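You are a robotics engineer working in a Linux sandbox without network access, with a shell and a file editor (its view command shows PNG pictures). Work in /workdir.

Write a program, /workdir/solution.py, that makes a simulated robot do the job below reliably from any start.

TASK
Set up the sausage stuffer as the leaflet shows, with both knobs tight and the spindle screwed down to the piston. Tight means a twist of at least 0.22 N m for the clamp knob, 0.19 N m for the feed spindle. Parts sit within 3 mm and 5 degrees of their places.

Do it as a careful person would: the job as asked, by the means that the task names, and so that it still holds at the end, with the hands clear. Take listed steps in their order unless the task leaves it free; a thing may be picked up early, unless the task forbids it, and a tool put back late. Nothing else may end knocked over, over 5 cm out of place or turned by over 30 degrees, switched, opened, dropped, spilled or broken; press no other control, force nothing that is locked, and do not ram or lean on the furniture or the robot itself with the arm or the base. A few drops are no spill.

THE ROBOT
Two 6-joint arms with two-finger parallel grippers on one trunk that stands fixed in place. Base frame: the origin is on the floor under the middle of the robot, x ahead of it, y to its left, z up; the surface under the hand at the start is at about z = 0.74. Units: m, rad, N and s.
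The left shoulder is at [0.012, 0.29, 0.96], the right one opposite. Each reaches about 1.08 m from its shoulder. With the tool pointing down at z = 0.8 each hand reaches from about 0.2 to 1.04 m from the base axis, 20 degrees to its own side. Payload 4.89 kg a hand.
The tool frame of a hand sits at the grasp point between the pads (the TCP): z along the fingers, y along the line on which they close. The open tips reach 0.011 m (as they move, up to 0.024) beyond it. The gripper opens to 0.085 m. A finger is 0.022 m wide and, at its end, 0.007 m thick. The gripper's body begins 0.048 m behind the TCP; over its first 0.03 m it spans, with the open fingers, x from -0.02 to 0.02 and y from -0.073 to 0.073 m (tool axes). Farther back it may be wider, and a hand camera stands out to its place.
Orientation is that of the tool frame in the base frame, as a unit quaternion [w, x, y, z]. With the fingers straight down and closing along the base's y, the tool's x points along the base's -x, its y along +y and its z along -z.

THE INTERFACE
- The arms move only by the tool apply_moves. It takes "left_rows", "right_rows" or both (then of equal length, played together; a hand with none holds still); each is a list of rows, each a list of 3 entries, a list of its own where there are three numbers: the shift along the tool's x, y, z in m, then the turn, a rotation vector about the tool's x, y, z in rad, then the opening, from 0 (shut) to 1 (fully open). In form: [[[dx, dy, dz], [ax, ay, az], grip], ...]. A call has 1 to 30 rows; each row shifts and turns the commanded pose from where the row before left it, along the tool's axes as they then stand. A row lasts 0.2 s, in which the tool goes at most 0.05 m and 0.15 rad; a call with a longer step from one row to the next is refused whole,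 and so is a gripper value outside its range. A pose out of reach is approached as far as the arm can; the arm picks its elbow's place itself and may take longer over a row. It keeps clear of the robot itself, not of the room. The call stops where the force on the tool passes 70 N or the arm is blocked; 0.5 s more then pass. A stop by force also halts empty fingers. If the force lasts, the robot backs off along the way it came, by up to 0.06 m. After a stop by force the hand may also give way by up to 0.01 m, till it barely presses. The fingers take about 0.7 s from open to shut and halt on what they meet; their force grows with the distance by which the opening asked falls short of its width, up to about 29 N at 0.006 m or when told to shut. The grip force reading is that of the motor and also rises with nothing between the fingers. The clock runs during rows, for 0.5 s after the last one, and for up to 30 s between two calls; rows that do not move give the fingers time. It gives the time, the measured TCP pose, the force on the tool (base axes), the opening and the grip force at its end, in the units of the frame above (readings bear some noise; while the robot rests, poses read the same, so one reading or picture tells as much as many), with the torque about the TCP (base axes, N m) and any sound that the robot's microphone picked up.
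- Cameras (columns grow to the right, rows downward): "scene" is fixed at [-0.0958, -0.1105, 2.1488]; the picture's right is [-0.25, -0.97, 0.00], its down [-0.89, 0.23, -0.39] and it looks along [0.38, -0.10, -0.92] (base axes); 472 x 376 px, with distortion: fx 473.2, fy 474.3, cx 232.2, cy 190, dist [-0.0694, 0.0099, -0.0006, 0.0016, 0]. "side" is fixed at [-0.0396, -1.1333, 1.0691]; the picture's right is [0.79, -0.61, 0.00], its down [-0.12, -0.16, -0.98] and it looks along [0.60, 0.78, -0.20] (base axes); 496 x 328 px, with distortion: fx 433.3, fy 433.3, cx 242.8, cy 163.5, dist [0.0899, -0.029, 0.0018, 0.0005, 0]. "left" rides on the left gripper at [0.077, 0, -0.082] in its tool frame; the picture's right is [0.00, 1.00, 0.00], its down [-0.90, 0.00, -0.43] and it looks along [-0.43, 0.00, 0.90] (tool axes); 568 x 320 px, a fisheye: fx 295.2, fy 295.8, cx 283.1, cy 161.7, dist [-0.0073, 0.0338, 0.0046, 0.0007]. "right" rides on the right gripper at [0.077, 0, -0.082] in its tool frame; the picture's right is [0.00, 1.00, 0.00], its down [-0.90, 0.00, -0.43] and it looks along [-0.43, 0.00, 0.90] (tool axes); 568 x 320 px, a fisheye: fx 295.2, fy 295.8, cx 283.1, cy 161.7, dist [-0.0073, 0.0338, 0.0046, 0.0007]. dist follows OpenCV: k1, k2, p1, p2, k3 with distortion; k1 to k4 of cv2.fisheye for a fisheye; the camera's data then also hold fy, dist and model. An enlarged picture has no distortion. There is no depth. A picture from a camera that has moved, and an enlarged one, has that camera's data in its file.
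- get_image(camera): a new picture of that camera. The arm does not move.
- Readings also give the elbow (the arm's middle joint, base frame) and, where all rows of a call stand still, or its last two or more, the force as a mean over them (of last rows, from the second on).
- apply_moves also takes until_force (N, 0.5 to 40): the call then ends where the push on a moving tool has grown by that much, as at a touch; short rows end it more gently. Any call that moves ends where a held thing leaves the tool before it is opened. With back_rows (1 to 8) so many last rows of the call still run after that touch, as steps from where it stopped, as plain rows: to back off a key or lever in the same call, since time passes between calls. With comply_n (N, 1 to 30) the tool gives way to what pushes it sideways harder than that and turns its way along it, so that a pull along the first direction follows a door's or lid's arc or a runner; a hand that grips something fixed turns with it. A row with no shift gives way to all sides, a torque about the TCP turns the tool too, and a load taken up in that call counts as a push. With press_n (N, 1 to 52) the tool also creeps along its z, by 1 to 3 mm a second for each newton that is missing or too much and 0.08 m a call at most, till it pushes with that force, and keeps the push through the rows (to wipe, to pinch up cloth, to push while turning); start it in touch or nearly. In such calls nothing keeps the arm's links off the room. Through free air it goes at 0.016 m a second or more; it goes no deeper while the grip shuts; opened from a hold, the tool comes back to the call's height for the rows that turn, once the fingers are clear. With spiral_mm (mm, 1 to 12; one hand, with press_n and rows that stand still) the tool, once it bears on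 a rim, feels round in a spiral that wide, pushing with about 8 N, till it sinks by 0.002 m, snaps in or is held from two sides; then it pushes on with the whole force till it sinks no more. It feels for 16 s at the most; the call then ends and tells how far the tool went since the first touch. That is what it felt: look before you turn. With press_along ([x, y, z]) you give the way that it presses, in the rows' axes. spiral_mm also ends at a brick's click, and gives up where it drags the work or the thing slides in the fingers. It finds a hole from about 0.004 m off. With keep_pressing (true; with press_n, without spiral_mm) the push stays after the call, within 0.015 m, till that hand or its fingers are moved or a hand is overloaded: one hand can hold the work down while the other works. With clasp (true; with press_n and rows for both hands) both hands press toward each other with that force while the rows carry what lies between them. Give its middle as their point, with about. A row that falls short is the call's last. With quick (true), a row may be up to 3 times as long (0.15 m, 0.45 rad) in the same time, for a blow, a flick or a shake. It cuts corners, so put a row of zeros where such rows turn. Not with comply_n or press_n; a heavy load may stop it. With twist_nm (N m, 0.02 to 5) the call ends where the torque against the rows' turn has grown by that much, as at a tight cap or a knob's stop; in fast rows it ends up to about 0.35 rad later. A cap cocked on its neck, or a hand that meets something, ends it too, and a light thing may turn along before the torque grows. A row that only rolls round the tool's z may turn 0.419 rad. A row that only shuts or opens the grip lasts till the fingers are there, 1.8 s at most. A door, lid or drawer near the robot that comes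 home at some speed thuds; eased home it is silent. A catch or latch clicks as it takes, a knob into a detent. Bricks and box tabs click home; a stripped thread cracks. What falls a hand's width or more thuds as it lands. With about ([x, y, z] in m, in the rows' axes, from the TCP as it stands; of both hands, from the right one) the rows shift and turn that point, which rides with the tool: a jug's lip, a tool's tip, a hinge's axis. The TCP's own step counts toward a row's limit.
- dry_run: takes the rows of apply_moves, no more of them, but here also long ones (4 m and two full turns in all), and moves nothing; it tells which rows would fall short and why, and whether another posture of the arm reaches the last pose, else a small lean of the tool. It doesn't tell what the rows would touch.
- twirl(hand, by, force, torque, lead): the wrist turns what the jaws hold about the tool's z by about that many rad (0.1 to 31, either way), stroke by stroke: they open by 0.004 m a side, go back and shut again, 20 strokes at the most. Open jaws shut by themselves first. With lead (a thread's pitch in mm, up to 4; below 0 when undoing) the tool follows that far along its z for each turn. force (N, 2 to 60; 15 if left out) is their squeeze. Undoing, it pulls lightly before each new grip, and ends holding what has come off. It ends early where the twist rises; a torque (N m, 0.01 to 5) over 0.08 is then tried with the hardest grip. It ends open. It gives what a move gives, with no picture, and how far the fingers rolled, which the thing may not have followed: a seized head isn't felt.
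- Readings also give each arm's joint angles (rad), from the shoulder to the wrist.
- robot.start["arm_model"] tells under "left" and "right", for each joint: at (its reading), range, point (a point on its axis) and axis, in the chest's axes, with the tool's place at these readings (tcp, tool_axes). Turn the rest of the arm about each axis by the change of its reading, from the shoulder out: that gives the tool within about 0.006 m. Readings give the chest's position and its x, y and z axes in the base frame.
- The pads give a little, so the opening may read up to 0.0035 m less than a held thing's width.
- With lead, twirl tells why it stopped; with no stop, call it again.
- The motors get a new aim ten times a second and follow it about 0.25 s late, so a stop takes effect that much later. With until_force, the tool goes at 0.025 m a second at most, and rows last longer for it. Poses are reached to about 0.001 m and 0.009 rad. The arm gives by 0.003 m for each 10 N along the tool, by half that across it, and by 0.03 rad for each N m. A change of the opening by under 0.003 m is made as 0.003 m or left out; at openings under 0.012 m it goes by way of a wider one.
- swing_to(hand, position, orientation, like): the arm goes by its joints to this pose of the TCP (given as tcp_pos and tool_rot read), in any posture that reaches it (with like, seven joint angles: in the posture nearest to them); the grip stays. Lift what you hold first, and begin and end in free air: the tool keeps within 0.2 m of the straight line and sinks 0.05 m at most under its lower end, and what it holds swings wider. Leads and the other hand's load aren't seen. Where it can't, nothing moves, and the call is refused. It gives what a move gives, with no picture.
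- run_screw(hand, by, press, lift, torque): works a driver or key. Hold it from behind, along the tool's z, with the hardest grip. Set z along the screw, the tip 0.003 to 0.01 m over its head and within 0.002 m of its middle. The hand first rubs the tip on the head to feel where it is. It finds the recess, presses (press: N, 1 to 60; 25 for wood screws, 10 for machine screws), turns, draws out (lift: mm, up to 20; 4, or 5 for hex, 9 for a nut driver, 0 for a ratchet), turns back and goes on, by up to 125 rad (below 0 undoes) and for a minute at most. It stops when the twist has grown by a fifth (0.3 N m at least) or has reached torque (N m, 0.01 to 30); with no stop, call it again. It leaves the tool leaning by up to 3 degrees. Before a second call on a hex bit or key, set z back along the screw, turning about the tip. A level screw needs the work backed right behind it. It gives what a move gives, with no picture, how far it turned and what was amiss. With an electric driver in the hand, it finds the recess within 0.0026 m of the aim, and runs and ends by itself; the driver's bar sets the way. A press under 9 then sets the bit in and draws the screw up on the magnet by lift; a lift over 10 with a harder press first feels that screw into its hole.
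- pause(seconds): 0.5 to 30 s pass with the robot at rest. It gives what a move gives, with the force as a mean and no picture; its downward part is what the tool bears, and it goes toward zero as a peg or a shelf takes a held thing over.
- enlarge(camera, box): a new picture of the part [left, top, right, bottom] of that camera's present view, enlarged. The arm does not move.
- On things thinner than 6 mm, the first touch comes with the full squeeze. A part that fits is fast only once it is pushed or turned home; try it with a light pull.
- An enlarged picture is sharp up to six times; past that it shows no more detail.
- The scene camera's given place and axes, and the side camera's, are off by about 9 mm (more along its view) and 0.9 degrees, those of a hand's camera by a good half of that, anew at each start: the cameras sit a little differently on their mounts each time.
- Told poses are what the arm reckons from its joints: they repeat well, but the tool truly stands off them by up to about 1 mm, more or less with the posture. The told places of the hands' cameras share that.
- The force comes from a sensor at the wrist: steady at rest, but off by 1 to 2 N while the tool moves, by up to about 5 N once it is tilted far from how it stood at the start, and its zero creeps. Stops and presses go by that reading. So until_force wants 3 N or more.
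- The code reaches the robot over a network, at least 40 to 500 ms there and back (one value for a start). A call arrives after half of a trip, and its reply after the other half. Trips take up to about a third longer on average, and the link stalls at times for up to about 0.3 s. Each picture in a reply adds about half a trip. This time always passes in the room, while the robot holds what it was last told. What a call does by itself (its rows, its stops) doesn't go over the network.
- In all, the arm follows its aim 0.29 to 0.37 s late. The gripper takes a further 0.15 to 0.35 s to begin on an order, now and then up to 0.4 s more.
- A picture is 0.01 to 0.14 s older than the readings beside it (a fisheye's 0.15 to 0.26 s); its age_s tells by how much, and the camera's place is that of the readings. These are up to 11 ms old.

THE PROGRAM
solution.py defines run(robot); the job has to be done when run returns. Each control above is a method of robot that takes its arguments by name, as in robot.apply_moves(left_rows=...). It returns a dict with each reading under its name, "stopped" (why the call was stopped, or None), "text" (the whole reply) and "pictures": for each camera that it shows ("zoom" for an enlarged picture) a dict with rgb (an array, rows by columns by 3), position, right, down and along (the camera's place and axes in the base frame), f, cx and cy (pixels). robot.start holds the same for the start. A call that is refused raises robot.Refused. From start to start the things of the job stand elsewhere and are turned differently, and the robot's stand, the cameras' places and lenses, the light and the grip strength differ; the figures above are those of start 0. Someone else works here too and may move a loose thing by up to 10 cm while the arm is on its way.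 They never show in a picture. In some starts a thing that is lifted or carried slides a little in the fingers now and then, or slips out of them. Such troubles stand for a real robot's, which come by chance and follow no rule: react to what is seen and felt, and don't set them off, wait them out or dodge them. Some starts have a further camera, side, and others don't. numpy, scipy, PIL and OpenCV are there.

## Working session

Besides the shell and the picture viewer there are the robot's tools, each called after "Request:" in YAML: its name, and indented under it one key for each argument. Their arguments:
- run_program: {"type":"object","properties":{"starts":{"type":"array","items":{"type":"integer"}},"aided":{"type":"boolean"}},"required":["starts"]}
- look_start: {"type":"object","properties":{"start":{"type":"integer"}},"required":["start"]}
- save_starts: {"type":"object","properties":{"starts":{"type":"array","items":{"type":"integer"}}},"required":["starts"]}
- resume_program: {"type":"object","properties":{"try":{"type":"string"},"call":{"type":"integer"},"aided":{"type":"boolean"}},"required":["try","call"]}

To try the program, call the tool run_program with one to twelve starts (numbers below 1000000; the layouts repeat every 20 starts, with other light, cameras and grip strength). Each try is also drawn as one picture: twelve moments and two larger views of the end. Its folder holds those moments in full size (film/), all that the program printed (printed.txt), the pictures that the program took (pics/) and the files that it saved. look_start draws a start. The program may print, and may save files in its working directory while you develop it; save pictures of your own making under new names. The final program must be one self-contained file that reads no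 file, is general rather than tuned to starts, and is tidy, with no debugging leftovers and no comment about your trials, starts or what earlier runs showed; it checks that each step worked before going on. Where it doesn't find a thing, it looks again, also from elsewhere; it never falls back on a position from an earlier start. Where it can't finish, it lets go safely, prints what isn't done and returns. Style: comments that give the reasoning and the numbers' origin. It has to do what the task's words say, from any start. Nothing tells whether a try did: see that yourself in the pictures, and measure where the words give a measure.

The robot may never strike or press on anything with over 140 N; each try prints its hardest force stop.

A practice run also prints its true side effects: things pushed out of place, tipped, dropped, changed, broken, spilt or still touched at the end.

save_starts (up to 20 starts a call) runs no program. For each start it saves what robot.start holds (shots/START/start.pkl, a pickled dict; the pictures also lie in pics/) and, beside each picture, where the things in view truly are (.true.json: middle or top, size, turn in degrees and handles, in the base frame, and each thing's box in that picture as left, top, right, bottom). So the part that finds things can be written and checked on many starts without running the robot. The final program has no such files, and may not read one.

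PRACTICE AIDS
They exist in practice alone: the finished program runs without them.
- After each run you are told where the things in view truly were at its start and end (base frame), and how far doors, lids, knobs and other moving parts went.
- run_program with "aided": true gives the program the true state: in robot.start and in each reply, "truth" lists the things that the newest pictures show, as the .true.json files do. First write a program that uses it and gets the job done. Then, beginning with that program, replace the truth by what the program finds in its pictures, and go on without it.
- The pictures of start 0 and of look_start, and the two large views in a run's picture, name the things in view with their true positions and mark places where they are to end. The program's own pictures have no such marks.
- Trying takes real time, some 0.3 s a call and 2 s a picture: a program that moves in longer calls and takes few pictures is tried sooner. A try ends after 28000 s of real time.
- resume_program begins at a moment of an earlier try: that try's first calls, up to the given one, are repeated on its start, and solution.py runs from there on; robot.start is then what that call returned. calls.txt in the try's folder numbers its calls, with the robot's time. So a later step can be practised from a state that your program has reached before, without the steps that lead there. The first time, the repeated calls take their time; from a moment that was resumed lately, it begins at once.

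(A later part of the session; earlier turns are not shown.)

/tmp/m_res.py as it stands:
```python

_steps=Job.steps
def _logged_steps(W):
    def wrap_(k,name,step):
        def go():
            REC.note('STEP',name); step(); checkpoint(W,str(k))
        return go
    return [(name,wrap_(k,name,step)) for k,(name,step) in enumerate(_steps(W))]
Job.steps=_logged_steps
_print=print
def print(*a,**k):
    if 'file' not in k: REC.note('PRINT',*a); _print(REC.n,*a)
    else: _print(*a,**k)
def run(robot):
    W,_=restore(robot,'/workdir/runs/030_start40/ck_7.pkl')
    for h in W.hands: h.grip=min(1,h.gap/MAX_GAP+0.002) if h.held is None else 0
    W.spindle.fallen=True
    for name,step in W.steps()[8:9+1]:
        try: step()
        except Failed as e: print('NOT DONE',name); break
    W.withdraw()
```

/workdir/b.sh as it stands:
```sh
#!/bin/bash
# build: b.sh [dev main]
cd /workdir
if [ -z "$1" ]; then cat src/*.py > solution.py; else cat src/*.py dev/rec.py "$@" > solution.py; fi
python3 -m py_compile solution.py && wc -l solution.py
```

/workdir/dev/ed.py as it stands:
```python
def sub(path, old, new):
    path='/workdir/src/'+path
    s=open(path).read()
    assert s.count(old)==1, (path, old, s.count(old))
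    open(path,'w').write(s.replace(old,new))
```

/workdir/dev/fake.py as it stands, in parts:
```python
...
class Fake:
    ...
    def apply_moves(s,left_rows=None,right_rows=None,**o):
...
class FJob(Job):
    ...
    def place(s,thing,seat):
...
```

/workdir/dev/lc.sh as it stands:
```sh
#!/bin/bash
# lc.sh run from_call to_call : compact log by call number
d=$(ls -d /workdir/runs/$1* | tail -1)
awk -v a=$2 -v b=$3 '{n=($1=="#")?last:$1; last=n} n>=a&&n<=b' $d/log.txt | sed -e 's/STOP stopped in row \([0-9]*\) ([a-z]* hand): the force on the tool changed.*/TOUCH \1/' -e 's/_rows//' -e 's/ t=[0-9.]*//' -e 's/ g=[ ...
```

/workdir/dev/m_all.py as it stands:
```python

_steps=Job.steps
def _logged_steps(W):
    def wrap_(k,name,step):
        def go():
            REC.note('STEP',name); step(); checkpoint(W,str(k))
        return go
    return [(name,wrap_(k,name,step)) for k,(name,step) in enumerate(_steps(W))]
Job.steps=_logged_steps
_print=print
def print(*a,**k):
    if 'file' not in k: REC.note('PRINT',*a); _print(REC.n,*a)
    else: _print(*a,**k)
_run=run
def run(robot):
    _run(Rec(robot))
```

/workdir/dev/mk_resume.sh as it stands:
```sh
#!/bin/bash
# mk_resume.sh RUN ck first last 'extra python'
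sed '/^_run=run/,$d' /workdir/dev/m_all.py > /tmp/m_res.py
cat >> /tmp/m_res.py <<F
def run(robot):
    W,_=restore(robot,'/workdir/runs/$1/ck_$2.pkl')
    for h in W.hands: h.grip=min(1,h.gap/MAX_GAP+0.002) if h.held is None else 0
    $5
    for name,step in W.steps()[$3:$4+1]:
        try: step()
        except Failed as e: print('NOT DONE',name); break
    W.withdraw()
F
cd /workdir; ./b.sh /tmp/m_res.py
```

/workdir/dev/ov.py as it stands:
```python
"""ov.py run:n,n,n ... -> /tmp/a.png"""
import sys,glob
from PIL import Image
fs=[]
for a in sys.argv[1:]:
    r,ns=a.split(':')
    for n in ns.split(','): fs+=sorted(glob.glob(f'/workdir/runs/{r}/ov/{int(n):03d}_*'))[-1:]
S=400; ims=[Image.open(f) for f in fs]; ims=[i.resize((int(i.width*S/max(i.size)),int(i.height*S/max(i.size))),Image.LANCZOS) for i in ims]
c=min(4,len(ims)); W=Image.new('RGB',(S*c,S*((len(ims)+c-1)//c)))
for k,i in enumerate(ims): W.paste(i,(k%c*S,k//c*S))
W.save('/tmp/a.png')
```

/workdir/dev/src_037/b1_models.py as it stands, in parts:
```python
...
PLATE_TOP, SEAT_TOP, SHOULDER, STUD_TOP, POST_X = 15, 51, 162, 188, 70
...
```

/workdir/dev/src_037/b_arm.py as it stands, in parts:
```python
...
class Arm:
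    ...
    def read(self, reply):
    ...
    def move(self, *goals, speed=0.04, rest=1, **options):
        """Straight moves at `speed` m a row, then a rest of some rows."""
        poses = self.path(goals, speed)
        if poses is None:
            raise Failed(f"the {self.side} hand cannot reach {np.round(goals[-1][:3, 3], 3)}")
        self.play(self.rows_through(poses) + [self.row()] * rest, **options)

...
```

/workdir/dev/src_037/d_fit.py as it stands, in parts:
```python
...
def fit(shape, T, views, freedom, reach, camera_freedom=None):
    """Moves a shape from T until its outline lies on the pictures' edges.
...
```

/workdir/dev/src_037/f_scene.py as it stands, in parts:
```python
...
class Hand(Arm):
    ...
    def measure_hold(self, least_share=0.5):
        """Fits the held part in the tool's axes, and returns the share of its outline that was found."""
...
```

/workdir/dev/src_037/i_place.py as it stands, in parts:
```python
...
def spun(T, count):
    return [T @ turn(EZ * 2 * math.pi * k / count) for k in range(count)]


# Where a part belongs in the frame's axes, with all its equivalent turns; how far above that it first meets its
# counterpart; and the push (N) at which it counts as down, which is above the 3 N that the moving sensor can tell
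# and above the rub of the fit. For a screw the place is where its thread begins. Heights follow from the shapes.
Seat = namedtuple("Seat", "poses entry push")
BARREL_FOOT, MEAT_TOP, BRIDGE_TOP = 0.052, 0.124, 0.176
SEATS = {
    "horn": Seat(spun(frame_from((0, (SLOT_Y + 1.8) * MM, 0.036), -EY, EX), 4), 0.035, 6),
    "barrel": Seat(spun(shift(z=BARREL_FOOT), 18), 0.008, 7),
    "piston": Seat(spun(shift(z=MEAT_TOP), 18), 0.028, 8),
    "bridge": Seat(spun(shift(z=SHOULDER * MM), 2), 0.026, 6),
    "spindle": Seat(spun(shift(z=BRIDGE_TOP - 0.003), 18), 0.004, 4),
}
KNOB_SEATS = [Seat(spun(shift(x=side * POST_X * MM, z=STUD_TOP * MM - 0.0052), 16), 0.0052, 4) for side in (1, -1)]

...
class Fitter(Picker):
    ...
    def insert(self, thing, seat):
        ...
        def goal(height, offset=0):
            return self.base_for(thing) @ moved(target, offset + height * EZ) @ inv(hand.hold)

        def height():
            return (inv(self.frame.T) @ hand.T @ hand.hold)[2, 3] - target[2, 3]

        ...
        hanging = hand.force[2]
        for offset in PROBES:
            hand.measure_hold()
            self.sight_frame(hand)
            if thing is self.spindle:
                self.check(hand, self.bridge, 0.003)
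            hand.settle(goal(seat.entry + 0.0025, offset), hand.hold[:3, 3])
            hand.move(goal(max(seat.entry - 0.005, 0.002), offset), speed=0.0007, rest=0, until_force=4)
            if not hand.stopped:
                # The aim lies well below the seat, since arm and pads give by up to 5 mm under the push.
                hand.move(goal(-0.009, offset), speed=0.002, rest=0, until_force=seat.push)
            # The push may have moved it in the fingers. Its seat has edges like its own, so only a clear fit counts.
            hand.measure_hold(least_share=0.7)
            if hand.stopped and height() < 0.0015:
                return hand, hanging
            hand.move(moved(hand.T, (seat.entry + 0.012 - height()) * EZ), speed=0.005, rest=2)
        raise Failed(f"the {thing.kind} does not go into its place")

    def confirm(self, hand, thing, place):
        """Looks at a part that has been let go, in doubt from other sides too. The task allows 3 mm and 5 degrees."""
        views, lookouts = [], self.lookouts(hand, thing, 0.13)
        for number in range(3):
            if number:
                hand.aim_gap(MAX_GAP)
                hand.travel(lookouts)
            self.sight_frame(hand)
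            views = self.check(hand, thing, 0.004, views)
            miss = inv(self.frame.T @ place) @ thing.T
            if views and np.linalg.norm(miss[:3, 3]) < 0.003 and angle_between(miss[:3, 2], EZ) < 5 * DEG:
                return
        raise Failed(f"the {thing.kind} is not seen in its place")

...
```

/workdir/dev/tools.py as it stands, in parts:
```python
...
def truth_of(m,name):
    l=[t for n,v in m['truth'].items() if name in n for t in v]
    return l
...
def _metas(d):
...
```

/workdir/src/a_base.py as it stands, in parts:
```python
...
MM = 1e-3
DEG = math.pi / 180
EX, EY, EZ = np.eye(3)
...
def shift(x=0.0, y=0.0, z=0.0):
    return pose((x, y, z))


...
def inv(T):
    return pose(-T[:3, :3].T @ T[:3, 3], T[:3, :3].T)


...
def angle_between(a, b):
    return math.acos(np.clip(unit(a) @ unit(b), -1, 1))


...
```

```bash
cd /workdir && W=140 dev/lc.sh 037_start108 118 150; W=140 dev/lc.sh 037_start116 100 116; python3 - <<'F'
exec(open('/workdir/dev/tools.py').read())
for run,ns in (('036_start88',(163,166,170,174,178)),('034_start69',(125,129,133,137))):
    m=_metas('/workdir/runs/'+run)
    for n in ns:
        if n in m: print(run,n,[(t.get('centre'),t.get('tilt')) for t in truth_of(m[n],'piston')],np.round(m[n]['things'][4][:3,3],4),np.round(m[n]['things'][0][:3,3],4), None if m[n]['hold'] is None else np.round(m[n]['hold'][:3,3],4))
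F
```

```text
118 mv left=10 until_force=7 p=[0.7164,-0.0576,0.894] F=[-0.5,-0.2,-3.9] M=[-0.13,-0.02,0.01] gap=0.0044 q6=0.014 TOUCH 7
   # fit 119 measure_hold 0.76 d [0.06, -0.01, -0.01, -0.04, -0.06, 0.01]
   # fit 119 measure_hold 0.76 d [0.01, -0.01, 0.01, -0.02, 0.02, 0.01]
120 mv left=3 p=[0.7159,-0.0574,0.8943] F=[-0.52,-0.68,-0.24] M=[0.13,-0.03,-0.01] gap=0.016 q6=0.014  
121 mv left=6 p=[0.7156,-0.0582,0.9391] F=[-0.7,-0.8,0.2] M=[0.1,-0.1,-0.03] gap=0.016 q6=0.016  
   # fit 122 sight_frame 0.85 d [0.17, 0.12, -0.02, 0.04, 0.02, 0.01]
   # fit 123 check 0.95 d [-0.1, 0.06, -0.34, 0.0, -0.01, -0.0]
124 pause seconds=0.5 p=[0.4209,-0.5994,1.2016] F=[0.42,-0.08,0.36] M=[0.02,0.06,-0.01] gap=0.0296 q6=-0.803  
   # CHECKPOINT 3 124
   # STEP fitting the piston
126 mv left=16 p=[0.8411,0.3622,0.9165] F=[-0.56,-0.33,0.35] M=[0.03,-0.11,0.0] gap=0.0852 q6=-0.175  
   # fit 127 check 1.0 d [-1.04, 0.17, -1.43, -0.01, 0.01, 0.0]
129 mv left=8 p=[0.8405,0.3625,0.8312] F=[-0.08,-0.82,0.57] M=[0.14,-0.05,0.0] gap=0.0852 q6=-0.094  
   # fit 130 check 1.0 d [-0.27, 0.14, -0.15, -0.01, -0.01, 0.0]
   # fit 130 check 1.0 d [0.16, -0.07, -0.33, -0.0, -0.02, 0.0]
131 mv left=5 p=[0.8405,0.3616,0.822] F=[-0.49,-0.43,0.33] M=[0.03,-0.05,0.0] gap=0.0464 q6=-0.101  
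132 mv left=13 until_force=6 p=[0.8404,0.3616,0.7816] F=[-0.5,0.0,1.3] M=[0.0,-0.07,0.01] gap=0.0464 q6=-0.101  
133 mv left=3 p=[0.8403,0.362,0.7821] F=[-0.58,-0.48,1.52] M=[0.1,-0.04,0.0] gap=0.0256 q6=-0.103  
134 mv left=9 p=[0.8402,0.3619,0.8321] F=[0.0,-0.07,-0.89] M=[0.01,0.03,-0.02] gap=0.0256 q6=-0.103  
   # fit 135 measure_hold 0.99 d [0.88, 0.01, 0.35, -0.03, -0.27, -0.03]
   # fit 135 measure_hold 0.99 d [0.0, 0.02, 0.0, 0.03, -0.01, -0.01]
137 mv left=23 p=[0.7357,-0.0217,0.9466] F=[0.14,-0.49,-0.88] M=[0.03,-0.01,0.0] gap=0.0252 q6=0.126  
   # fit 138 measure_hold 1.0 d [-0.07, 0.01, 8.28, 0.04, 0.16, 0.02]
   # fit 138 measure_hold 1.0 d [0.01, 0.05, 0.06, 0.08, -0.07, -0.0]
   # fit 139 sight_frame 0.9 d [-0.29, 0.11, -0.02, 0.04, 0.02, 0.02]
140 mv left=3 p=[0.7346,-0.0204,0.9456] F=[-0.4,-0.2,-0.49] M=[0.02,-0.07,0.0] gap=0.0252 q6=0.126  
141 mv left=8 p=[0.7346,-0.0204,0.9452] F=[0.11,-0.38,-0.03] M=[0.05,0.03,0.01] gap=0.0252 q6=0.126  
142 mv left=8 p=[0.7348,-0.0205,0.9452] F=[-0.14,-0.41,-1.19] M=[0.08,-0.02,-0.01] gap=0.0252 q6=0.126  
143 mv left=14 until_force=4 p=[0.7351,-0.0206,0.9379] F=[0.2,-0.9,-0.2] M=[0.13,0.04,0.01] gap=0.0252 q6=0.126  
144 mv left=20 until_force=8 p=[0.735,-0.0211,0.9146] F=[-0.1,-0.7,1.5] M=[0.09,-0.03,0.0] gap=0.0252 q6=0.126 TOUCH 19
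   # fit 145 measure_hold 0.76 d [-0.45, 0.03, 2.21, -0.2, -0.96, -0.0]
   # fit 145 measure_hold 0.78 d [0.08, 0.03, 0.07, 0.01, -0.11, -0.02]
146 mv left=3 p=[0.735,-0.021,0.9146] F=[0.04,-0.8,0.98] M=[0.06,0.0,0.01] gap=0.038 q6=0.126  
147 mv left=6 p=[0.7346,-0.021,0.9598] F=[-0.6,-0.8,0.5] M=[0.09,-0.09,-0.02] gap=0.038 q6=0.126  
   # fit 148 sight_frame 0.88 d [0.14, -0.09, 0.49, -0.0, 0.01, -0.02]
   # fit 149 check 0.93 d [0.2, 0.01, -0.6, -0.01, 0.0, 0.0]
101 mv right=23 p=[0.4171,-0.5973,1.2036] F=[-0.57,-0.05,-1.11] M=[-0.03,-0.08,0.0] gap=0.0159 q6=-0.798  
103 mv left=18 p=[0.8184,0.2365,0.9169] F=[0.33,0.2,0.37] M=[-0.08,-0.02,0.01] gap=0.0853 q6=-0.176  
   # fit 104 check 1.0 d [-0.15, -0.15, -1.64, 0.0, 0.01, 0.0]
106 mv left=8 p=[0.819,0.2381,0.8319] F=[-0.19,0.08,-0.08] M=[-0.04,-0.05,0.01] gap=0.0853 q6=0.068  
   # fit 107 check 1.0 d [-0.13, 0.09, 0.04, 0.0, -0.0, -0.0]
   # fit 107 check 1.0 d [0.07, -0.04, -0.05, 0.01, -0.0, 0.0]
108 mv left=5 p=[0.8186,0.2378,0.8217] F=[0.08,0.25,-0.09] M=[-0.03,0.0,0.0] gap=0.0464 q6=0.059  
109 mv left=13 until_force=6 p=[0.8185,0.2377,0.7816] F=[0.3,0.7,0.1] M=[-0.07,0.03,0.01] gap=0.0464 q6=0.059  
110 mv left=3 p=[0.8185,0.2377,0.7817] F=[0.34,0.65,0.33] M=[-0.1,0.05,0.02] gap=0.0255 q6=0.059  
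111 mv left=9 p=[0.8184,0.2376,0.8318] F=[-0.05,0.4,-1.7] M=[-0.05,-0.02,-0.01] gap=0.0255 q6=0.059  
   # fit 112 measure_hold 1.0 d [0.14, 0.07, 0.06, -0.21, 0.03, -0.03]
   # fit 112 measure_hold 1.0 d [0.0, 0.09, 0.0, 0.12, -0.01, -0.01]
114 mv left=26 p=[0.6372,0.021,0.9453] F=[0.36,0.34,-0.85] M=[-0.06,0.04,-0.01] gap=0.0255 q6=0.068  
   # fit 115 measure_hold 1.0 d [-0.01, 0.01, 0.03, 0.02, -0.02, -0.02]
   # fit 115 measure_hold 1.0 d [-0.0, 0.03, 0.0, 0.04, 0.0, -0.01]
   # fit 116 sight_frame 0.92 d [-0.23, -0.27, -0.05, -0.0, -0.02, 0.12]
036_start88 166 [([0.734, -0.021, 0.88], 0)] [0.841 0.363 0.74 ] [ 0.735 -0.021  0.74 ] [0.    0.    0.042]
036_start88 170 [([0.734, -0.021, 0.88], 0)] [ 0.736 -0.021  0.862] [ 0.735 -0.021  0.74 ] [-0.001  0.     0.051]
036_start88 174 [([0.734, -0.021, 0.88], 0)] [ 0.736 -0.021  0.861] [ 0.735 -0.021  0.74 ] [-0.001  0.     0.051]
036_start88 178 [([0.734, -0.021, 0.88], 0)] [ 0.736 -0.021  0.861] [ 0.735 -0.021  0.74 ] [-0.001  0.     0.051]
034_start69 125 [([0.616, -0.054, 0.88], 0)] [0.7   0.354 0.74 ] [ 0.616 -0.054  0.74 ] [-0.    -0.     0.046]
034_start69 129 [([0.616, -0.054, 0.88], 0)] [ 0.617 -0.054  0.862] [ 0.616 -0.054  0.74 ] [-0.002  0.     0.048]
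034_start69 133 [([0.616, -0.054, 0.88], 0)] [ 0.618 -0.055  0.861] [ 0.616 -0.054  0.74 ] [-0.002  0.     0.048]
034_start69 137 [([0.616, -0.054, 0.88], 0)] [ 0.618 -0.055  0.861] [ 0.616 -0.054  0.74 ] [-0.002  0.     0.048]
```

```bash
cd /workdir; for r in runs/0[23]*_start*; do [ -f $r/log.txt ] || continue; awk -v r=$r '/STEP fitting the piston/{f=1} /STEP fitting the bridge/{f=0} f&&/until_force=(8|4)/{match($0,/p=\[[^]]*\]/); split(substr($0,RSTART+3,RLENGTH-4),p,","); s=s" "($0~/until_force=8/?"P":"f")p[3]($0~/STOP/?"!":""); n++} END{if(n>2) print r,s}' $r/log.txt; done; python3 dev/ov.py 037_start116:115,122,124,129,149,151
```

```text
runs/023_start0  f0.929 P0.9052! f0.929 P0.9053! f0.9289 P0.9097! f0.9338 P0.9098! f0.9334 P0.9097!
runs/023_start1  f0.9293 P0.9055! f0.9287 P0.9053!
runs/035_start75  f0.9296 P0.9061! f0.9295 P0.9059!
runs/037_start116  f0.9301 P0.9252! f0.9293 P0.9255! f0.9316! f0.9301 P0.9252! f0.9313! f0.9315! f0.9314! f0.9315! f0.9309! f0.9294 P0.9057!
```

View /tmp/a.png

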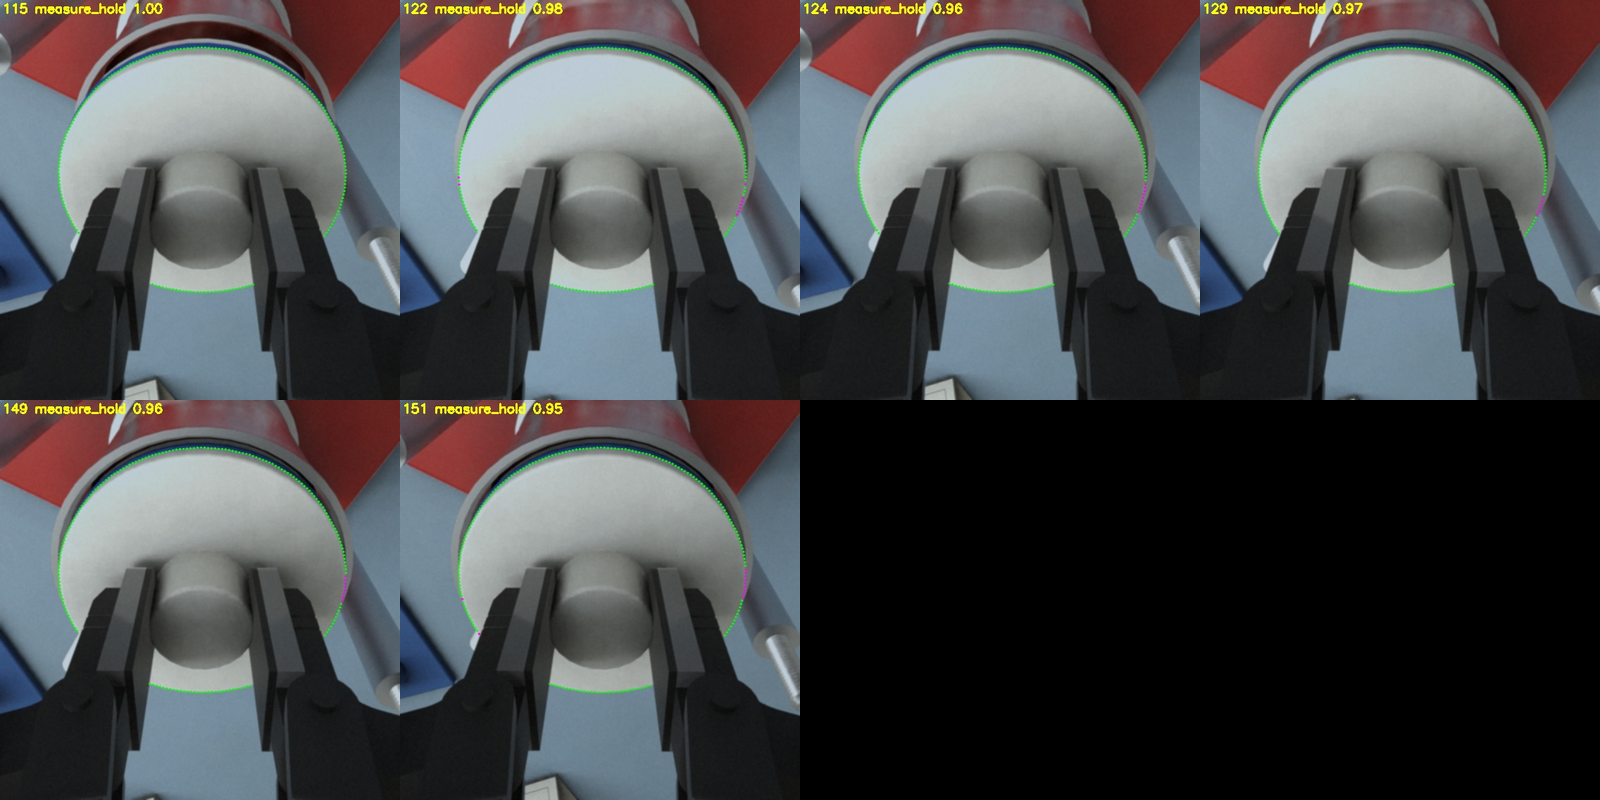

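```bash
cd /workdir && cp solution.py /tmp/sol_037.py && cat > solution.py <<'F'
def run(robot):
    still=[[0,0,0],[0,0,0],0]
    def step(d):
        r=robot.apply_moves(left_rows=[[[0,0,d],[0,0,0],0]]+[still]*3)
        print(r['left_tcp_pos'],r.get('left_mean force'),r['left_torque'],r['stopped'],r['text'].count('click'))
        return r
    for k in range(34):
        r=step(0.001)
        if r['left_mean force'][2]>30: break
    print('up')
    for k in range(12):
        step(-0.002)
F
head -125 runs/037_start116/calls.txt | tail -8 | cut -c1-150
```

```text
118 227.6 s apply_moves
119 229.9 s apply_moves
120 233.4 s apply_moves
121 235.3 s apply_moves
122 235.4 s enlarge
123 238.5 s apply_moves
124 238.6 s enlarge
125 239.1 s enlarge
```

Request:
resume_program:
  try: "037_start116"
  call: 120

```text
start 116: the program ran to its end; ended at 302 s after 46 calls; force stops 0; side effects: stuffer piston is still touched; picture: runs/038_start116/film.png
truly, at the start (base frame, m): stuffer frame middle [0.641, 0.017, 0.834], turned 41.0 degrees; stuffing horn middle [0.626, -0.386, 0.753], turned 89.0 degrees; filled barrel middle [0.835, -0.008, 0.79], turned 100.0 degrees; piston middle [0.819, 0.237, 0.756], turned 5.0 degrees; bridge middle [0.67, 0.339, 0.747], turned 90.0 degrees; clamp knob middle [0.886, -0.222, 0.75], turned 79.0 degrees; clamp knob middle [0.767, -0.384, 0.75], turned -116.0 degrees; feed spindle middle [0.634, -0.301, 0.755], turned 23.0 degrees; drying board middle [0.7, -0.22, 0.759], turned -90.0 degrees
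truly, at the end (base frame, m): stuffer frame middle [0.641, 0.017, 0.834], turned 41.0 degrees; stuffing horn middle [0.72, -0.074, 0.774], turned 41.0 degrees; filled barrel middle [0.638, 0.021, 0.853], turned 121.0 degrees; piston middle [0.638, 0.021, 0.891], turned -14.0 degrees; bridge middle [0.67, 0.339, 0.747], turned 90.0 degrees; clamp knob middle [0.886, -0.222, 0.75], turned 79.0 degrees; clamp knob middle [0.767, -0.384, 0.75], turned -116.0 degrees; feed spindle middle [0.631, -0.301, 0.755], turned 29.0 degrees; drying board middle [0.7, -0.22, 0.759], turned -90.0 degrees
.04, -0.05, 0.01] None 0
[0.6382, 0.0207, 0.9222] [0.67, 0.42, 11.69] [0.07, -0.1, 0.03] None 0
[0.6386, 0.0209, 0.9209] [-0.98, 1.21, 12.34] [0.0, -0.01, 0.0] None 0
[0.6385, 0.0209, 0.9204] [0.76, 0.73, 11.94] [0.0, -0.05, 0.0] None 0
[0.638, 0.0204, 0.9189] [0.35, 1.17, 12.25] [-0.01, -0.03, 0.02] None 0
[0.6383, 0.0206, 0.9176] [-1.11, 1.81, 12.36] [-0.02, 0.05, -0.01] None 0
[0.6382, 0.0206, 0.9173] [0.3, 1.36, 11.98] [-0.01, -0.02, 0.0] None 0
[0.6386, 0.0205, 0.9163] [0.05, 1.39, 12.2] [0.0, -0.03, 0.03] None 0
[0.6382, 0.0205, 0.9153] [0.03, 1.28, 12.27] [0.05, -0.05, 0.01] None 0
[0.6384, 0.0206, 0.9142] [-1.86, 1.95, 12.63] [-0.03, 0.05, 0.01] None 0
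[0.6384, 0.0204, 0.9133] [0.29, 1.27, 12.39] [-0.04, -0.01, 0.03] None 0
[0.6382, 0.0206, 0.9122] [0.29, 0.99, 12.58] [0.01, -0.01, 0.01] None 0
[0.6383, 0.0204, 0.9114] [0.39, 1.18, 12.52] [-0.04, -0.05, 0.03] None 0
[0.6385, 0.0205, 0.9104] [-1.89, 1.88, 12.67] [-0.01, 0.02, 0.03] None 0
[0.6385, 0.0207, 0.9095] [0.4, 1.07, 11.95] [-0.02, -0.05, -0.01] None 0
[0.6384, 0.0206, 0.9089] [0.25, 1.18, 12.12] [-0.03, -0.06, 0.0] None 0
[0.6387, 0.0206, 0.9078] [-2.02, 2.03, 12.41] [-0.04, -0.01, 0.03] None 0
[0.6383, 0.0206, 0.9068] [0.37, 1.05, 11.83] [-0.01, -0.07, -0.02] None 0
[0.6385, 0.0205, 0.9058] [-2.02, 1.89, 12.57] [-0.04, -0.02, 0.0] None 0
[0.6385, 0.0205, 0.9057] [0.35, 1.39, 13.94] [-0.05, 0.0, 0.01] None 0
[0.6385, 0.0206, 0.9056] [-0.16, 1.75, 16.08] [-0.04, -0.06, -0.04] None 0
[0.6384, 0.0206, 0.9056] [-0.69, 2.04, 18.15] [-0.1, -0.01, -0.02] None 0
[0.6384, 0.0206, 0.9056] [-1.19, 2.31, 20.21] [-0.02, -0.02, -0.02] None 0
up
[0.6384, 0.0205, 0.9056] [-0.83, 2.06, 18.12] [0.03, -0.07, -0.06] None 0
[0.6384, 0.0205, 0.9056] [-0.03, 1.56, 14.07] [-0.15, 0.04, 0.03] None 0
[0.6384, 0.0205, 0.9056] [1.14, 0.87, 8.95] [0.14, -0.15, -0.03] None 0
[0.6384, 0.0205, 0.9056] [2.15, 0.24, 4.52] [0.07, -0.22, -0.06] None 0
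[0.6382, 0.0206, 0.9056] [0.4, 0.32, 0.83] [-0.2, 0.01, 0.04] None 0
[0.6381, 0.0205, 0.9056] [-0.13, 0.17, -4.64] [-0.08, -0.07, 0.02] None 0
[0.6384, 0.0206, 0.9073] [-0.27, 0.56, -7.15] [-0.09, -0.03, 0.02] None 0
[0.6386, 0.0204, 0.909] [-0.13, 0.3, -7.42] [-0.02, -0.04, -0.01] None 0
[0.6375, 0.0206, 0.9106] [0.16, 0.41, -7.4] [-0.06, 0.0, -0.01] None 0
[0.6376, 0.0205, 0.9128] [-0.15, 0.34, -7.61] [-0.07, -0.03, -0.01] None 0
[0.6378, 0.0207, 0.9149] [-0.2, 0.34, -7.42] [-0.05, -0.06, -0.01] None 0
[0.6379, 0.0206, 0.9166] [-0.09, 0.14, -7.34] [-0.02, -0.04, -0.02] None 0
```

```bash
cd /workdir && for kind in "horn" "barrel" "bridge"; do echo == $kind; for r in runs/02[6-9]*_start* runs/03[0-7]*_start*; do [ -f $r/log.txt ] || continue; awk -v r=${r#runs/} -v k="STEP fitting the $kind" '/STEP/{f=index($0,k)>0} f&&/until_force/&&/ rows|_rows/{match($0,/p=\[[^]]*\]/); split(substr($0,RSTART+3,RLENGTH-4),p,","); match($0,/until_force=[0-9.]+/); u=substr($0,RSTART+12,RLENGTH-12); s=s" "$1":"u"@"p[3]($0~/STOP/?"!":""); n++} END{if(n>3) print r,s}' $r/log.txt; done; done | cut -c1-260
```

```text
== horn
026_start4  54:6@0.7697 65:4@0.8214 66:6@0.7901 76:4@0.8212 77:6@0.7898 83:4@0.822 84:6@0.7903!
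027_start13  128:6@0.7704 139:4@0.823 140:6@0.7913 146:4@0.8239 147:6@0.8204! 157:4@0.8231 158:6@0.7911 164:4@0.823 165:6@0.8072! 175:4@0.8231 176:6@0.7914!
034_start61  55:6@0.7741 85:6@0.7693 97:4@0.8253 98:6@0.8153! 108:4@0.8237 109:6@0.816! 117:4@0.8243 118:6@0.8166! 127:4@0.8259 128:6@0.8217! 135:4@0.826 136:6@0.816! 142:4@0.8284! 152:4@0.8263 153:6@0.8092! 163:4@0.826 164:6@0.8222! 174:4@0.8253 175:6@0.8217!
034_start70  57:6@0.7698 68:4@0.8207 69:6@0.8065! 78:4@0.8223 79:6@0.7904!
036_start90  57:6@0.7702 80:6@0.7704 90:4@0.8231 91:6@0.7911!
036_start91  74:6@0.7704 97:6@0.7706 106:4@0.8237 107:6@0.7915!
036_start92  55:6@0.7702 78:6@0.7705 92:4@0.8235 93:6@0.7913!
036_start93  89:6@0.7709 114:6@0.7775 125:4@0.8221 126:6@0.7909!
037_start105  77:6@0.7702 86:4@0.8212 87:6@0.8076! 120:4@0.8232! 126:4@0.8162 127:6@0.784!
== barrel
027_start17  91:6@0.8425 122:6@0.8417 134:4@0.8979 135:7@0.8938!
028_start35  82:6@0.8422 92:4@0.8997 93:7@0.8996! 99:4@0.9051! 108:4@0.9075! 114:4@0.9074! 124:4@0.9076! 134:4@0.9049! 141:4@0.9079! 150:4@0.9075! 160:4@0.9074! 168:4@0.9075! 177:4@0.9077! 187:4@0.9077! 193:4@0.9077! 203:4@0.9076! 213:4@0.9006 214:7@0.8996! 22
034_start62  103:6@0.8419 125:6@0.8419 138:4@0.905 139:7@0.9006!
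035_start76  90:6@0.8426 119:6@0.8423 130:4@0.8976 131:7@0.8942!
== bridge
027_start10  139:6@0.7656 154:6@0.7665 166:4@0.9501 167:6@0.9287!
027_start4  153:6@0.7663 162:4@0.9506 163:6@0.9283! 169:4@0.9527! 175:4@0.9506 176:6@0.9283! 182:4@0.9542! 190:4@0.9504 191:6@0.9283!
028_start31  156:6@0.7654 164:4@0.9484 165:6@0.9176 172:4@0.9487 173:6@0.9174 180:4@0.9487 181:6@0.9178 191:4@0.9489 192:6@0.9189 200:4@0.9492 201:6@0.9184 210:4@0.9487 211:6@0.9182 218:4@0.9484 219:6@0.918 229:4@0.9485 230:6@0.918 237:4@0.9489 238:6@0.918 248
028_start35  330:6@0.7664 353:6@0.766 365:4@0.9527 366:6@0.9308!
029_start23  179:6@0.7744 189:6@0.9736 201:4@0.9521 202:6@0.9292!
030_start43  185:6@0.7661 201:6@0.7667 241:6@0.7702 248:4@0.7733! 299:6@0.7702 305:4@0.7734!
032_start43  193:4@0.7931! 206:6@0.7668 217:6@1.168 228:4@0.9504 229:6@0.9288!
034_start69  146:6@0.7738! 165:6@0.7655 197:6@0.7667 219:6@0.7671 251:6@0.7667 262:6@1.1705 274:4@0.9525 275:6@0.9304!
035_start73  181:6@0.7664 197:6@0.7668 207:4@0.9511 208:6@0.9289!
035_start82  158:6@0.7656 178:6@0.7654 191:4@0.9497 192:6@0.9281!
036_start87  165:6@0.7667 188:6@0.7661 217:6@0.769! 230:6@0.7682 364:6@0.7825 374:6@1.1391 387:4@0.9555 388:6@0.9334!
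036_start91  192:6@0.7662 202:6@1.1705 213:4@0.9523 214:6@0.9305!
036_start92  215:6@0.7656 239:6@0.77 249:6@1.1388 263:4@0.9505 264:6@0.9286!
037_start100  156:6@0.7659 176:6@0.7666 185:4@0.9505 186:6@0.9285!
```

```bash
cd /workdir && python3 - <<'F'
exec(open('/workdir/dev/ed.py').read())
sub('i_place.py','''# counterpart; and the push (N) at which it counts as down, which is above the 3 N that the moving sensor can tell
# and above the rub of the fit. For a screw the place is where its thread begins. Heights follow from the shapes.
Seat = namedtuple("Seat", "poses entry push")
''','''# counterpart; and the pushes (N) that are tried in turn once it has entered. They begin a little above the 3 N that
# the moving sensor can tell. Only the piston has a seal, which may take all that until_force allows. For a screw the
# place is where its thread begins. The heights follow from the shapes.
Seat = namedtuple("Seat", "poses entry pushes")
''')
sub('i_place.py',"-EY, EX), 4), 0.035, 6),","-EY, EX), 4), 0.035, (6, 6)),")
sub('i_place.py',"18), 0.008, 7),","18), 0.008, (7,)),")
sub('i_place.py',"18), 0.028, 8),","18), 0.028, (8, 20, 40)),")
sub('i_place.py',"2), 0.026, 6),","2), 0.026, (6, 6)),")
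sub('i_place.py',"18), 0.004, 4),","18), 0.004, (4,)),")
sub('i_place.py','''KNOB_SEATS = [Seat(spun(shift(x=side * POST_X * MM, z=STUD_TOP * MM - 0.0052), 16), 0.0052, 4) for side in (1, -1)]''',
 '''KNOB_SEATS = [Seat(spun(shift(x=side * POST_X * MM, z=STUD_TOP * MM - 0.0052), 16), 0.0052, (4,)) for side in (1, -1)]''')
sub('i_place.py','''            if not hand.stopped:
                # The aim lies well below the seat, since arm and pads give by up to 5 mm under the push.
                hand.move(goal(-0.009, offset), speed=0.002, rest=0, until_force=seat.push)
            # The push may have moved it in the fingers. Its seat has edges like its own, so only a clear fit counts.
            hand.measure_hold(least_share=0.7)
            if hand.stopped and height() < 0.0015:
                return hand, hanging
''','''            entered = not hand.stopped
            for push in seat.pushes:
                if entered:
                    # The aim lies well below the seat, since arm and pads give by 0.5 mm for each N.
                    hand.move(goal(-0.007 - 0.0005 * push, offset), speed=0.002, rest=0, until_force=push)
                # It may have moved in the fingers. Its seat has edges like its own, so only a clear fit counts.
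                hand.measure_hold(least_share=0.7)
                if hand.stopped and height() < 0.0015:
                    return hand, hanging
                if not entered or height() > seat.entry - 0.005:
                    break
                # Part way in, it is first set square again: if cocked it would wedge, going down or coming up.
                hand.move(goal(height(), offset), speed=0.002, rest=1, until_force=10)
''')
sub('i_place.py','''            miss = inv(self.frame.T @ place) @ thing.T
            if views and np.linalg.norm(miss[:3, 3]) < 0.003 and angle_between(miss[:3, 2], EZ) < 5 * DEG:
''','''            seen = inv(self.frame.T) @ thing.T
            miss = (seen - place)[:3, 3]
            miss[2] = max(miss[2], 0)       # it cannot be below its seat, and heights are what the camera sees worst
            if views and np.linalg.norm(miss) < 0.003 and angle_between(seen[:3, 2], place[:3, 2]) < 5 * DEG:
''')
F
grep -n '.\{121,\}' src/*.py; grep -n "seat.push\b" src/*.py dev/*.py; grep -n CHECKPOINT runs/037_start116/log.txt | head -4; dev/mk_resume.sh 037_start116 3 4 4 'pass'
```

```text
37:   # CHECKPOINT 0 43
40:   # CHECKPOINT 1 44
73:   # CHECKPOINT 2 74
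101:   # CHECKPOINT 3 99
2057 solution.py
```

Request:
resume_program:
  try: "037_start116"
  call: 99

```text
start 116: the program ran to its end; ended at 242 s after 28 calls; force stops 0; side effects: none; picture: runs/039_start116/film.png
truly, at the start (base frame, m): stuffer frame middle [0.641, 0.017, 0.834], turned 41.0 degrees; stuffing horn middle [0.626, -0.386, 0.753], turned 89.0 degrees; filled barrel middle [0.835, -0.008, 0.79], turned 100.0 degrees; piston middle [0.819, 0.237, 0.756], turned 5.0 degrees; bridge middle [0.67, 0.339, 0.747], turned 90.0 degrees; clamp knob middle [0.886, -0.222, 0.75], turned 79.0 degrees; clamp knob middle [0.767, -0.384, 0.75], turned -116.0 degrees; feed spindle middle [0.634, -0.301, 0.755], turned 23.0 degrees; drying board middle [0.7, -0.22, 0.759], turned -90.0 degrees
truly, at the end (base frame, m): stuffer frame middle [0.641, 0.017, 0.834], turned 41.0 degrees; stuffing horn middle [0.72, -0.074, 0.774], turned 41.0 degrees; filled barrel middle [0.638, 0.021, 0.842], turned 121.0 degrees; piston middle [0.638, 0.022, 0.88], turned 6.0 degrees; bridge middle [0.67, 0.339, 0.747], turned 90.0 degrees; clamp knob middle [0.886, -0.222, 0.75], turned 79.0 degrees; clamp knob middle [0.767, -0.384, 0.75], turned -116.0 degrees; feed spindle middle [0.631, -0.301, 0.755], turned 29.0 degrees
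```

```bash
cd /workdir; W=140 dev/lc.sh 039_start116 99 135; grep -n CHECKPOINT runs/037_start105/log.txt | head -3
```

```text
101 mv right=23 p=[0.417,-0.5975,1.2029] F=[-0.45,0.04,-0.68] M=[-0.04,-0.05,0.01] gap=0.0159 q6=-0.796  
103 mv left=18 p=[0.8183,0.2371,0.9172] F=[0.23,0.2,0.33] M=[-0.07,-0.03,0.01] gap=0.0853 q6=-0.173  
   # fit 104 check 1.0 d [-0.37, -0.18, -1.46, 0.0, 0.01, -0.0]
106 mv left=8 p=[0.818,0.2377,0.8314] F=[0.01,-0.19,-0.16] M=[0.0,-0.01,0.01] gap=0.0853 q6=0.056  
   # fit 107 check 1.0 d [-0.06, 0.06, -0.36, 0.0, -0.0, 0.0]
   # fit 107 check 1.0 d [0.06, -0.04, -0.16, 0.0, -0.0, 0.0]
108 mv left=5 p=[0.8189,0.2374,0.8219] F=[0.14,0.26,0.0] M=[-0.03,0.04,0.04] gap=0.0464 q6=0.065  
109 mv left=13 until_force=6 p=[0.8194,0.2374,0.7822] F=[0.0,0.7,0.2] M=[-0.1,0.0,0.0] gap=0.0464 q6=0.065  
110 mv left=3 p=[0.8193,0.2373,0.7824] F=[-0.09,0.4,1.25] M=[-0.12,-0.03,0.04] gap=0.0255 q6=0.065  
111 mv left=9 p=[0.8196,0.2373,0.8321] F=[-0.09,0.43,-1.66] M=[-0.05,-0.03,-0.01] gap=0.0255 q6=0.065  
   # fit 112 measure_hold 1.0 d [0.04, -0.02, -0.12, -0.0, -0.04, -0.02]
   # fit 112 measure_hold 1.0 d [0.0, -0.07, -0.0, -0.1, -0.0, -0.0]
114 mv left=26 p=[0.6397,0.0199,0.9459] F=[0.29,0.38,-0.85] M=[-0.06,0.02,0.01] gap=0.0255 q6=0.431  
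   # fit 115 measure_hold 0.95 d [0.01, 0.0, 0.09, -0.01, -0.1, -0.0]
   # fit 115 measure_hold 0.95 d [0.0, 0.0, 0.0, 0.0, -0.0, -0.0]
   # fit 116 sight_frame 0.91 d [-0.27, -0.45, 0.0, -0.04, -0.02, 0.15]
117 mv left=3 p=[0.6389,0.0213,0.9372] F=[-0.03,0.21,-0.87] M=[-0.06,-0.04,0.01] gap=0.0255 q6=0.426  
118 mv left=14 until_force=4 p=[0.6389,0.0211,0.9301] F=[-0.2,0.0,-0.9] M=[0.02,-0.05,0.0] gap=0.0255 q6=0.426  
119 mv left=21 until_force=8 p=[0.6388,0.0213,0.9065] F=[0.1,-0.1,0.4] M=[-0.02,-0.07,0.02] gap=0.0255 q6=0.429 TOUCH 18
   # fit 120 measure_hold 0.65 d [-0.45, 0.01, 1.67, -0.07, -0.73, 0.01]
   # fit 120 measure_hold 0.64 d [0.05, -0.02, 0.06, -0.04, -0.1, 0.01]
121 mv left=3 p=[0.6388,0.0213,0.9065] F=[-0.16,0.02,0.32] M=[0.0,-0.03,0.02] gap=0.0377 q6=0.429  
122 mv left=6 p=[0.6384,0.0213,0.9513] F=[-0.3,0.5,0.0] M=[-0.06,-0.05,-0.02] gap=0.0377 q6=0.429  
   # fit 123 sight_frame 0.93 d [-0.04, 0.1, 0.53, -0.02, -0.01, 0.01]
   # fit 124 check 0.95 d [1.19, 0.15, -2.9, -0.01, -0.0, -0.0]
125 pause seconds=0.5 p=[0.4171,-0.5973,1.2028] F=[-1.42,-0.29,-0.67] M=[0.03,-0.22,0.0] gap=0.0159 q6=-0.796  
   # CHECKPOINT 4 125
127 mv left=18 p=[0.4207,0.4013,1.1994] F=[-0.45,0.11,-0.03] M=[0.04,-0.04,0.0] gap=0.0377 q6=-0.33  
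37:   # CHECKPOINT 0 43
62:   # CHECKPOINT 1 66
125:   # CHECKPOINT 2 133
```

```bash
cd /workdir && python3 - <<'F'
exec(open('/workdir/dev/tools.py').read())
m=_metas('/workdir/runs/037_start116')
pickle.dump(dict(hold=m[116]['hold'],frame=m[117 if 117 in m else 122]['things'][0]),open('/workdir/dev/h116.pkl','wb'))
m=_metas('/workdir/runs/037_start105')
print(sorted(k for k in m if 78<k<92))
pickle.dump(dict(hold=m[84]['hold'],frame=m[88]['things'][0],things=m[88]['things']),open('/workdir/dev/h105.pkl','wb'))
F
dev/mk_resume.sh 037_start116 3 4 4 'd=_pk.load(open("/workdir/dev/h116.pkl","rb")); h=W.left; h.held,h.hold,h.width,h.grip=W.piston,d["hold"],0.026,0; W.frame.T=d["frame"]; s=SEATS["piston"]; SEATS["piston"]=s._replace(poses=[min(s.poses,key=lambda P:gap_between(W.frame.T@P,h.T@h.hold)[1])])'
```

```text
[80, 83, 84, 88, 90, 91]
2057 solution.py
```

Request:
resume_program:
  try: "037_start116"
  call: 114

```text
start 116: the program ran to its end; ended at 248 s after 18 calls; force stops 0; side effects: none; picture: runs/040_start116/film.png
truly, at the start (base frame, m): stuffer frame middle [0.641, 0.017, 0.834], turned 41.0 degrees; stuffing horn middle [0.626, -0.386, 0.753], turned 89.0 degrees; filled barrel middle [0.835, -0.008, 0.79], turned 100.0 degrees; piston middle [0.819, 0.237, 0.756], turned 5.0 degrees; bridge middle [0.67, 0.339, 0.747], turned 90.0 degrees; clamp knob middle [0.886, -0.222, 0.75], turned 79.0 degrees; clamp knob middle [0.767, -0.384, 0.75], turned -116.0 degrees; feed spindle middle [0.634, -0.301, 0.755], turned 23.0 degrees; drying board middle [0.7, -0.22, 0.759], turned -90.0 degrees
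truly, at the end (base frame, m): stuffer frame middle [0.641, 0.017, 0.834], turned 41.0 degrees; stuffing horn middle [0.72, -0.074, 0.774], turned 41.0 degrees; filled barrel middle [0.638, 0.022, 0.842], turned 120.0 degrees; piston middle [0.638, 0.021, 0.88], turned -15.0 degrees; bridge middle [0.67, 0.339, 0.747], turned 90.0 degrees; clamp knob middle [0.886, -0.222, 0.75], turned 79.0 degrees; clamp knob middle [0.767, -0.384, 0.75], turned -116.0 degrees; feed spindle middle [0.631, -0.301, 0.755], turned 29.0 degrees
```

```bash
cd /workdir && W=140 dev/lc.sh 040_start116 99 135
dev/mk_resume.sh 037_start105 1 2 2 'd=_pk.load(open("/workdir/dev/h105.pkl","rb")); h=W.right; h.held,h.hold,h.width,h.grip=W.horn,d["hold"],0.018,0; W.frame.T=d["frame"]; _tr=h.travel; _se=h.settle; _mh=h.measure_hold; _sf=W.sight_frame; h.travel=lambda g:setattr(h,"travel",_tr); h.settle=lambda *a:setattr(h,"settle",_se); h.measure_hold=lambda *a,**k:setattr(h,"measure_hold",_mh); W.sight_frame=lambda *a:setattr(W,"sight_frame",_sf)'
```

```text
101 mv left=5 p=[0.6376,0.0217,0.9457] F=[-0.04,0.11,-0.99] M=[-0.03,-0.04,0.01] gap=0.0255 q6=0.073  
   # fit 102 measure_hold 1.0 d [-0.0, 0.0, 0.01, -0.0, -0.01, -0.02]
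   # fit 102 measure_hold 1.0 d [-0.0, 0.0, -0.0, 0.01, 0.0, -0.01]
   # fit 103 sight_frame 0.93 d [-0.05, -0.14, 0.19, 0.0, -0.02, 0.0]
104 mv left=3 p=[0.6376,0.0211,0.9358] F=[-0.38,0.19,-1.01] M=[0.0,-0.05,0.01] gap=0.0255 q6=0.075  
105 mv left=14 until_force=4 p=[0.6376,0.0209,0.93] F=[-0.1,0.5,2.1] M=[0.02,-0.01,0.0] gap=0.0255 q6=0.077  
106 mv left=21 until_force=8 p=[0.6381,0.0208,0.9249] F=[0.2,-0.5,-2.3] M=[-0.05,-0.22,-0.04] gap=0.0255 q6=0.077 TOUCH 7
   # fit 107 measure_hold 0.98 d [-0.01, -0.01, -0.11, -0.04, 0.06, -0.01]
   # fit 107 measure_hold 0.98 d [-0.0, -0.05, -0.02, -0.08, 0.02, -0.04]
108 mv left=2 until_force=10 p=[0.6376,0.0213,0.9248] F=[0.2,-1.1,-2.8] M=[0.04,-0.07,0.03] gap=0.0255 q6=0.068  
109 mv left=22 until_force=20 p=[0.6383,0.0211,0.906] F=[-0.8,1.2,0.8] M=[0.06,-0.17,0.02] gap=0.0255 q6=0.068 TOUCH 19
   # fit 110 measure_hold 0.44 d [-2.85, 0.03, 0.91, -0.14, 3.01, 0.01]
   # fit 110 measure_hold 0.44 d [0.05, -0.0, 0.06, -0.07, -0.05, 0.01]
111 mv left=3 p=[0.6373,0.0212,0.9055] F=[0.3,0.22,0.07] M=[-0.02,0.02,0.02] gap=0.0377 q6=0.068  
112 mv left=6 p=[0.6366,0.0222,0.9499] F=[-0.1,-0.1,-0.1] M=[0.04,-0.03,-0.02] gap=0.0377 q6=0.066  
   # fit 113 sight_frame 0.92 d [0.07, 0.24, -0.13, 0.01, -0.01, -0.0]
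   # fit 114 check 0.96 d [0.9, 0.07, -3.08, -0.0, 0.01, 0.0]
115 pause seconds=0.5 p=[0.4171,-0.5972,1.2038] F=[-0.27,0.02,-0.73] M=[0.0,0.0,-0.01] gap=0.0159 q6=-0.798  
   # CHECKPOINT 4 115
117 mv left=18 p=[0.4188,0.4011,1.1985] F=[-0.28,0.32,-0.03] M=[-0.01,-0.05,-0.01] gap=0.0377 q6=-0.328  
2057 solution.py
```

Request:
resume_program:
  try: "037_start105"
  call: 85

```text
start 105: the program ran to its end; ended at 262 s after 35 calls; force stops 0; side effects: none; picture: runs/041_start105/film.png
truly, at the start (base frame, m): stuffer frame middle [0.72, -0.008, 0.834], turned -6.0 degrees; stuffing horn middle [0.742, -0.166, 0.763], turned -79.0 degrees; filled barrel middle [0.779, 0.181, 0.79], turned -91.0 degrees; piston middle [0.655, 0.28, 0.756], turned 55.0 degrees; bridge middle [0.543, 0.031, 0.747], turned -91.0 degrees; clamp knob middle [0.487, -0.285, 0.75], turned -62.0 degrees; clamp knob middle [0.512, -0.114, 0.75], turned 40.0 degrees; feed spindle middle [0.663, -0.356, 0.752], turned 62.0 degrees; drying board middle [0.712, -0.196, 0.759], turned -92.0 degrees
truly, at the end (base frame, m): stuffer frame middle [0.72, -0.008, 0.834], turned -6.0 degrees; stuffing horn middle [0.708, -0.129, 0.774], turned -6.0 degrees; filled barrel middle [0.779, 0.181, 0.79], turned -91.0 degrees; piston middle [0.655, 0.28, 0.756], turned 55.0 degrees; bridge middle [0.543, 0.031, 0.747], turned -91.0 degrees; clamp knob middle [0.487, -0.285, 0.75], turned -62.0 degrees; clamp knob middle [0.512, -0.114, 0.75], turned 40.0 degrees; feed spindle middle [0.663, -0.356, 0.752], turned 62.0 degrees
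```

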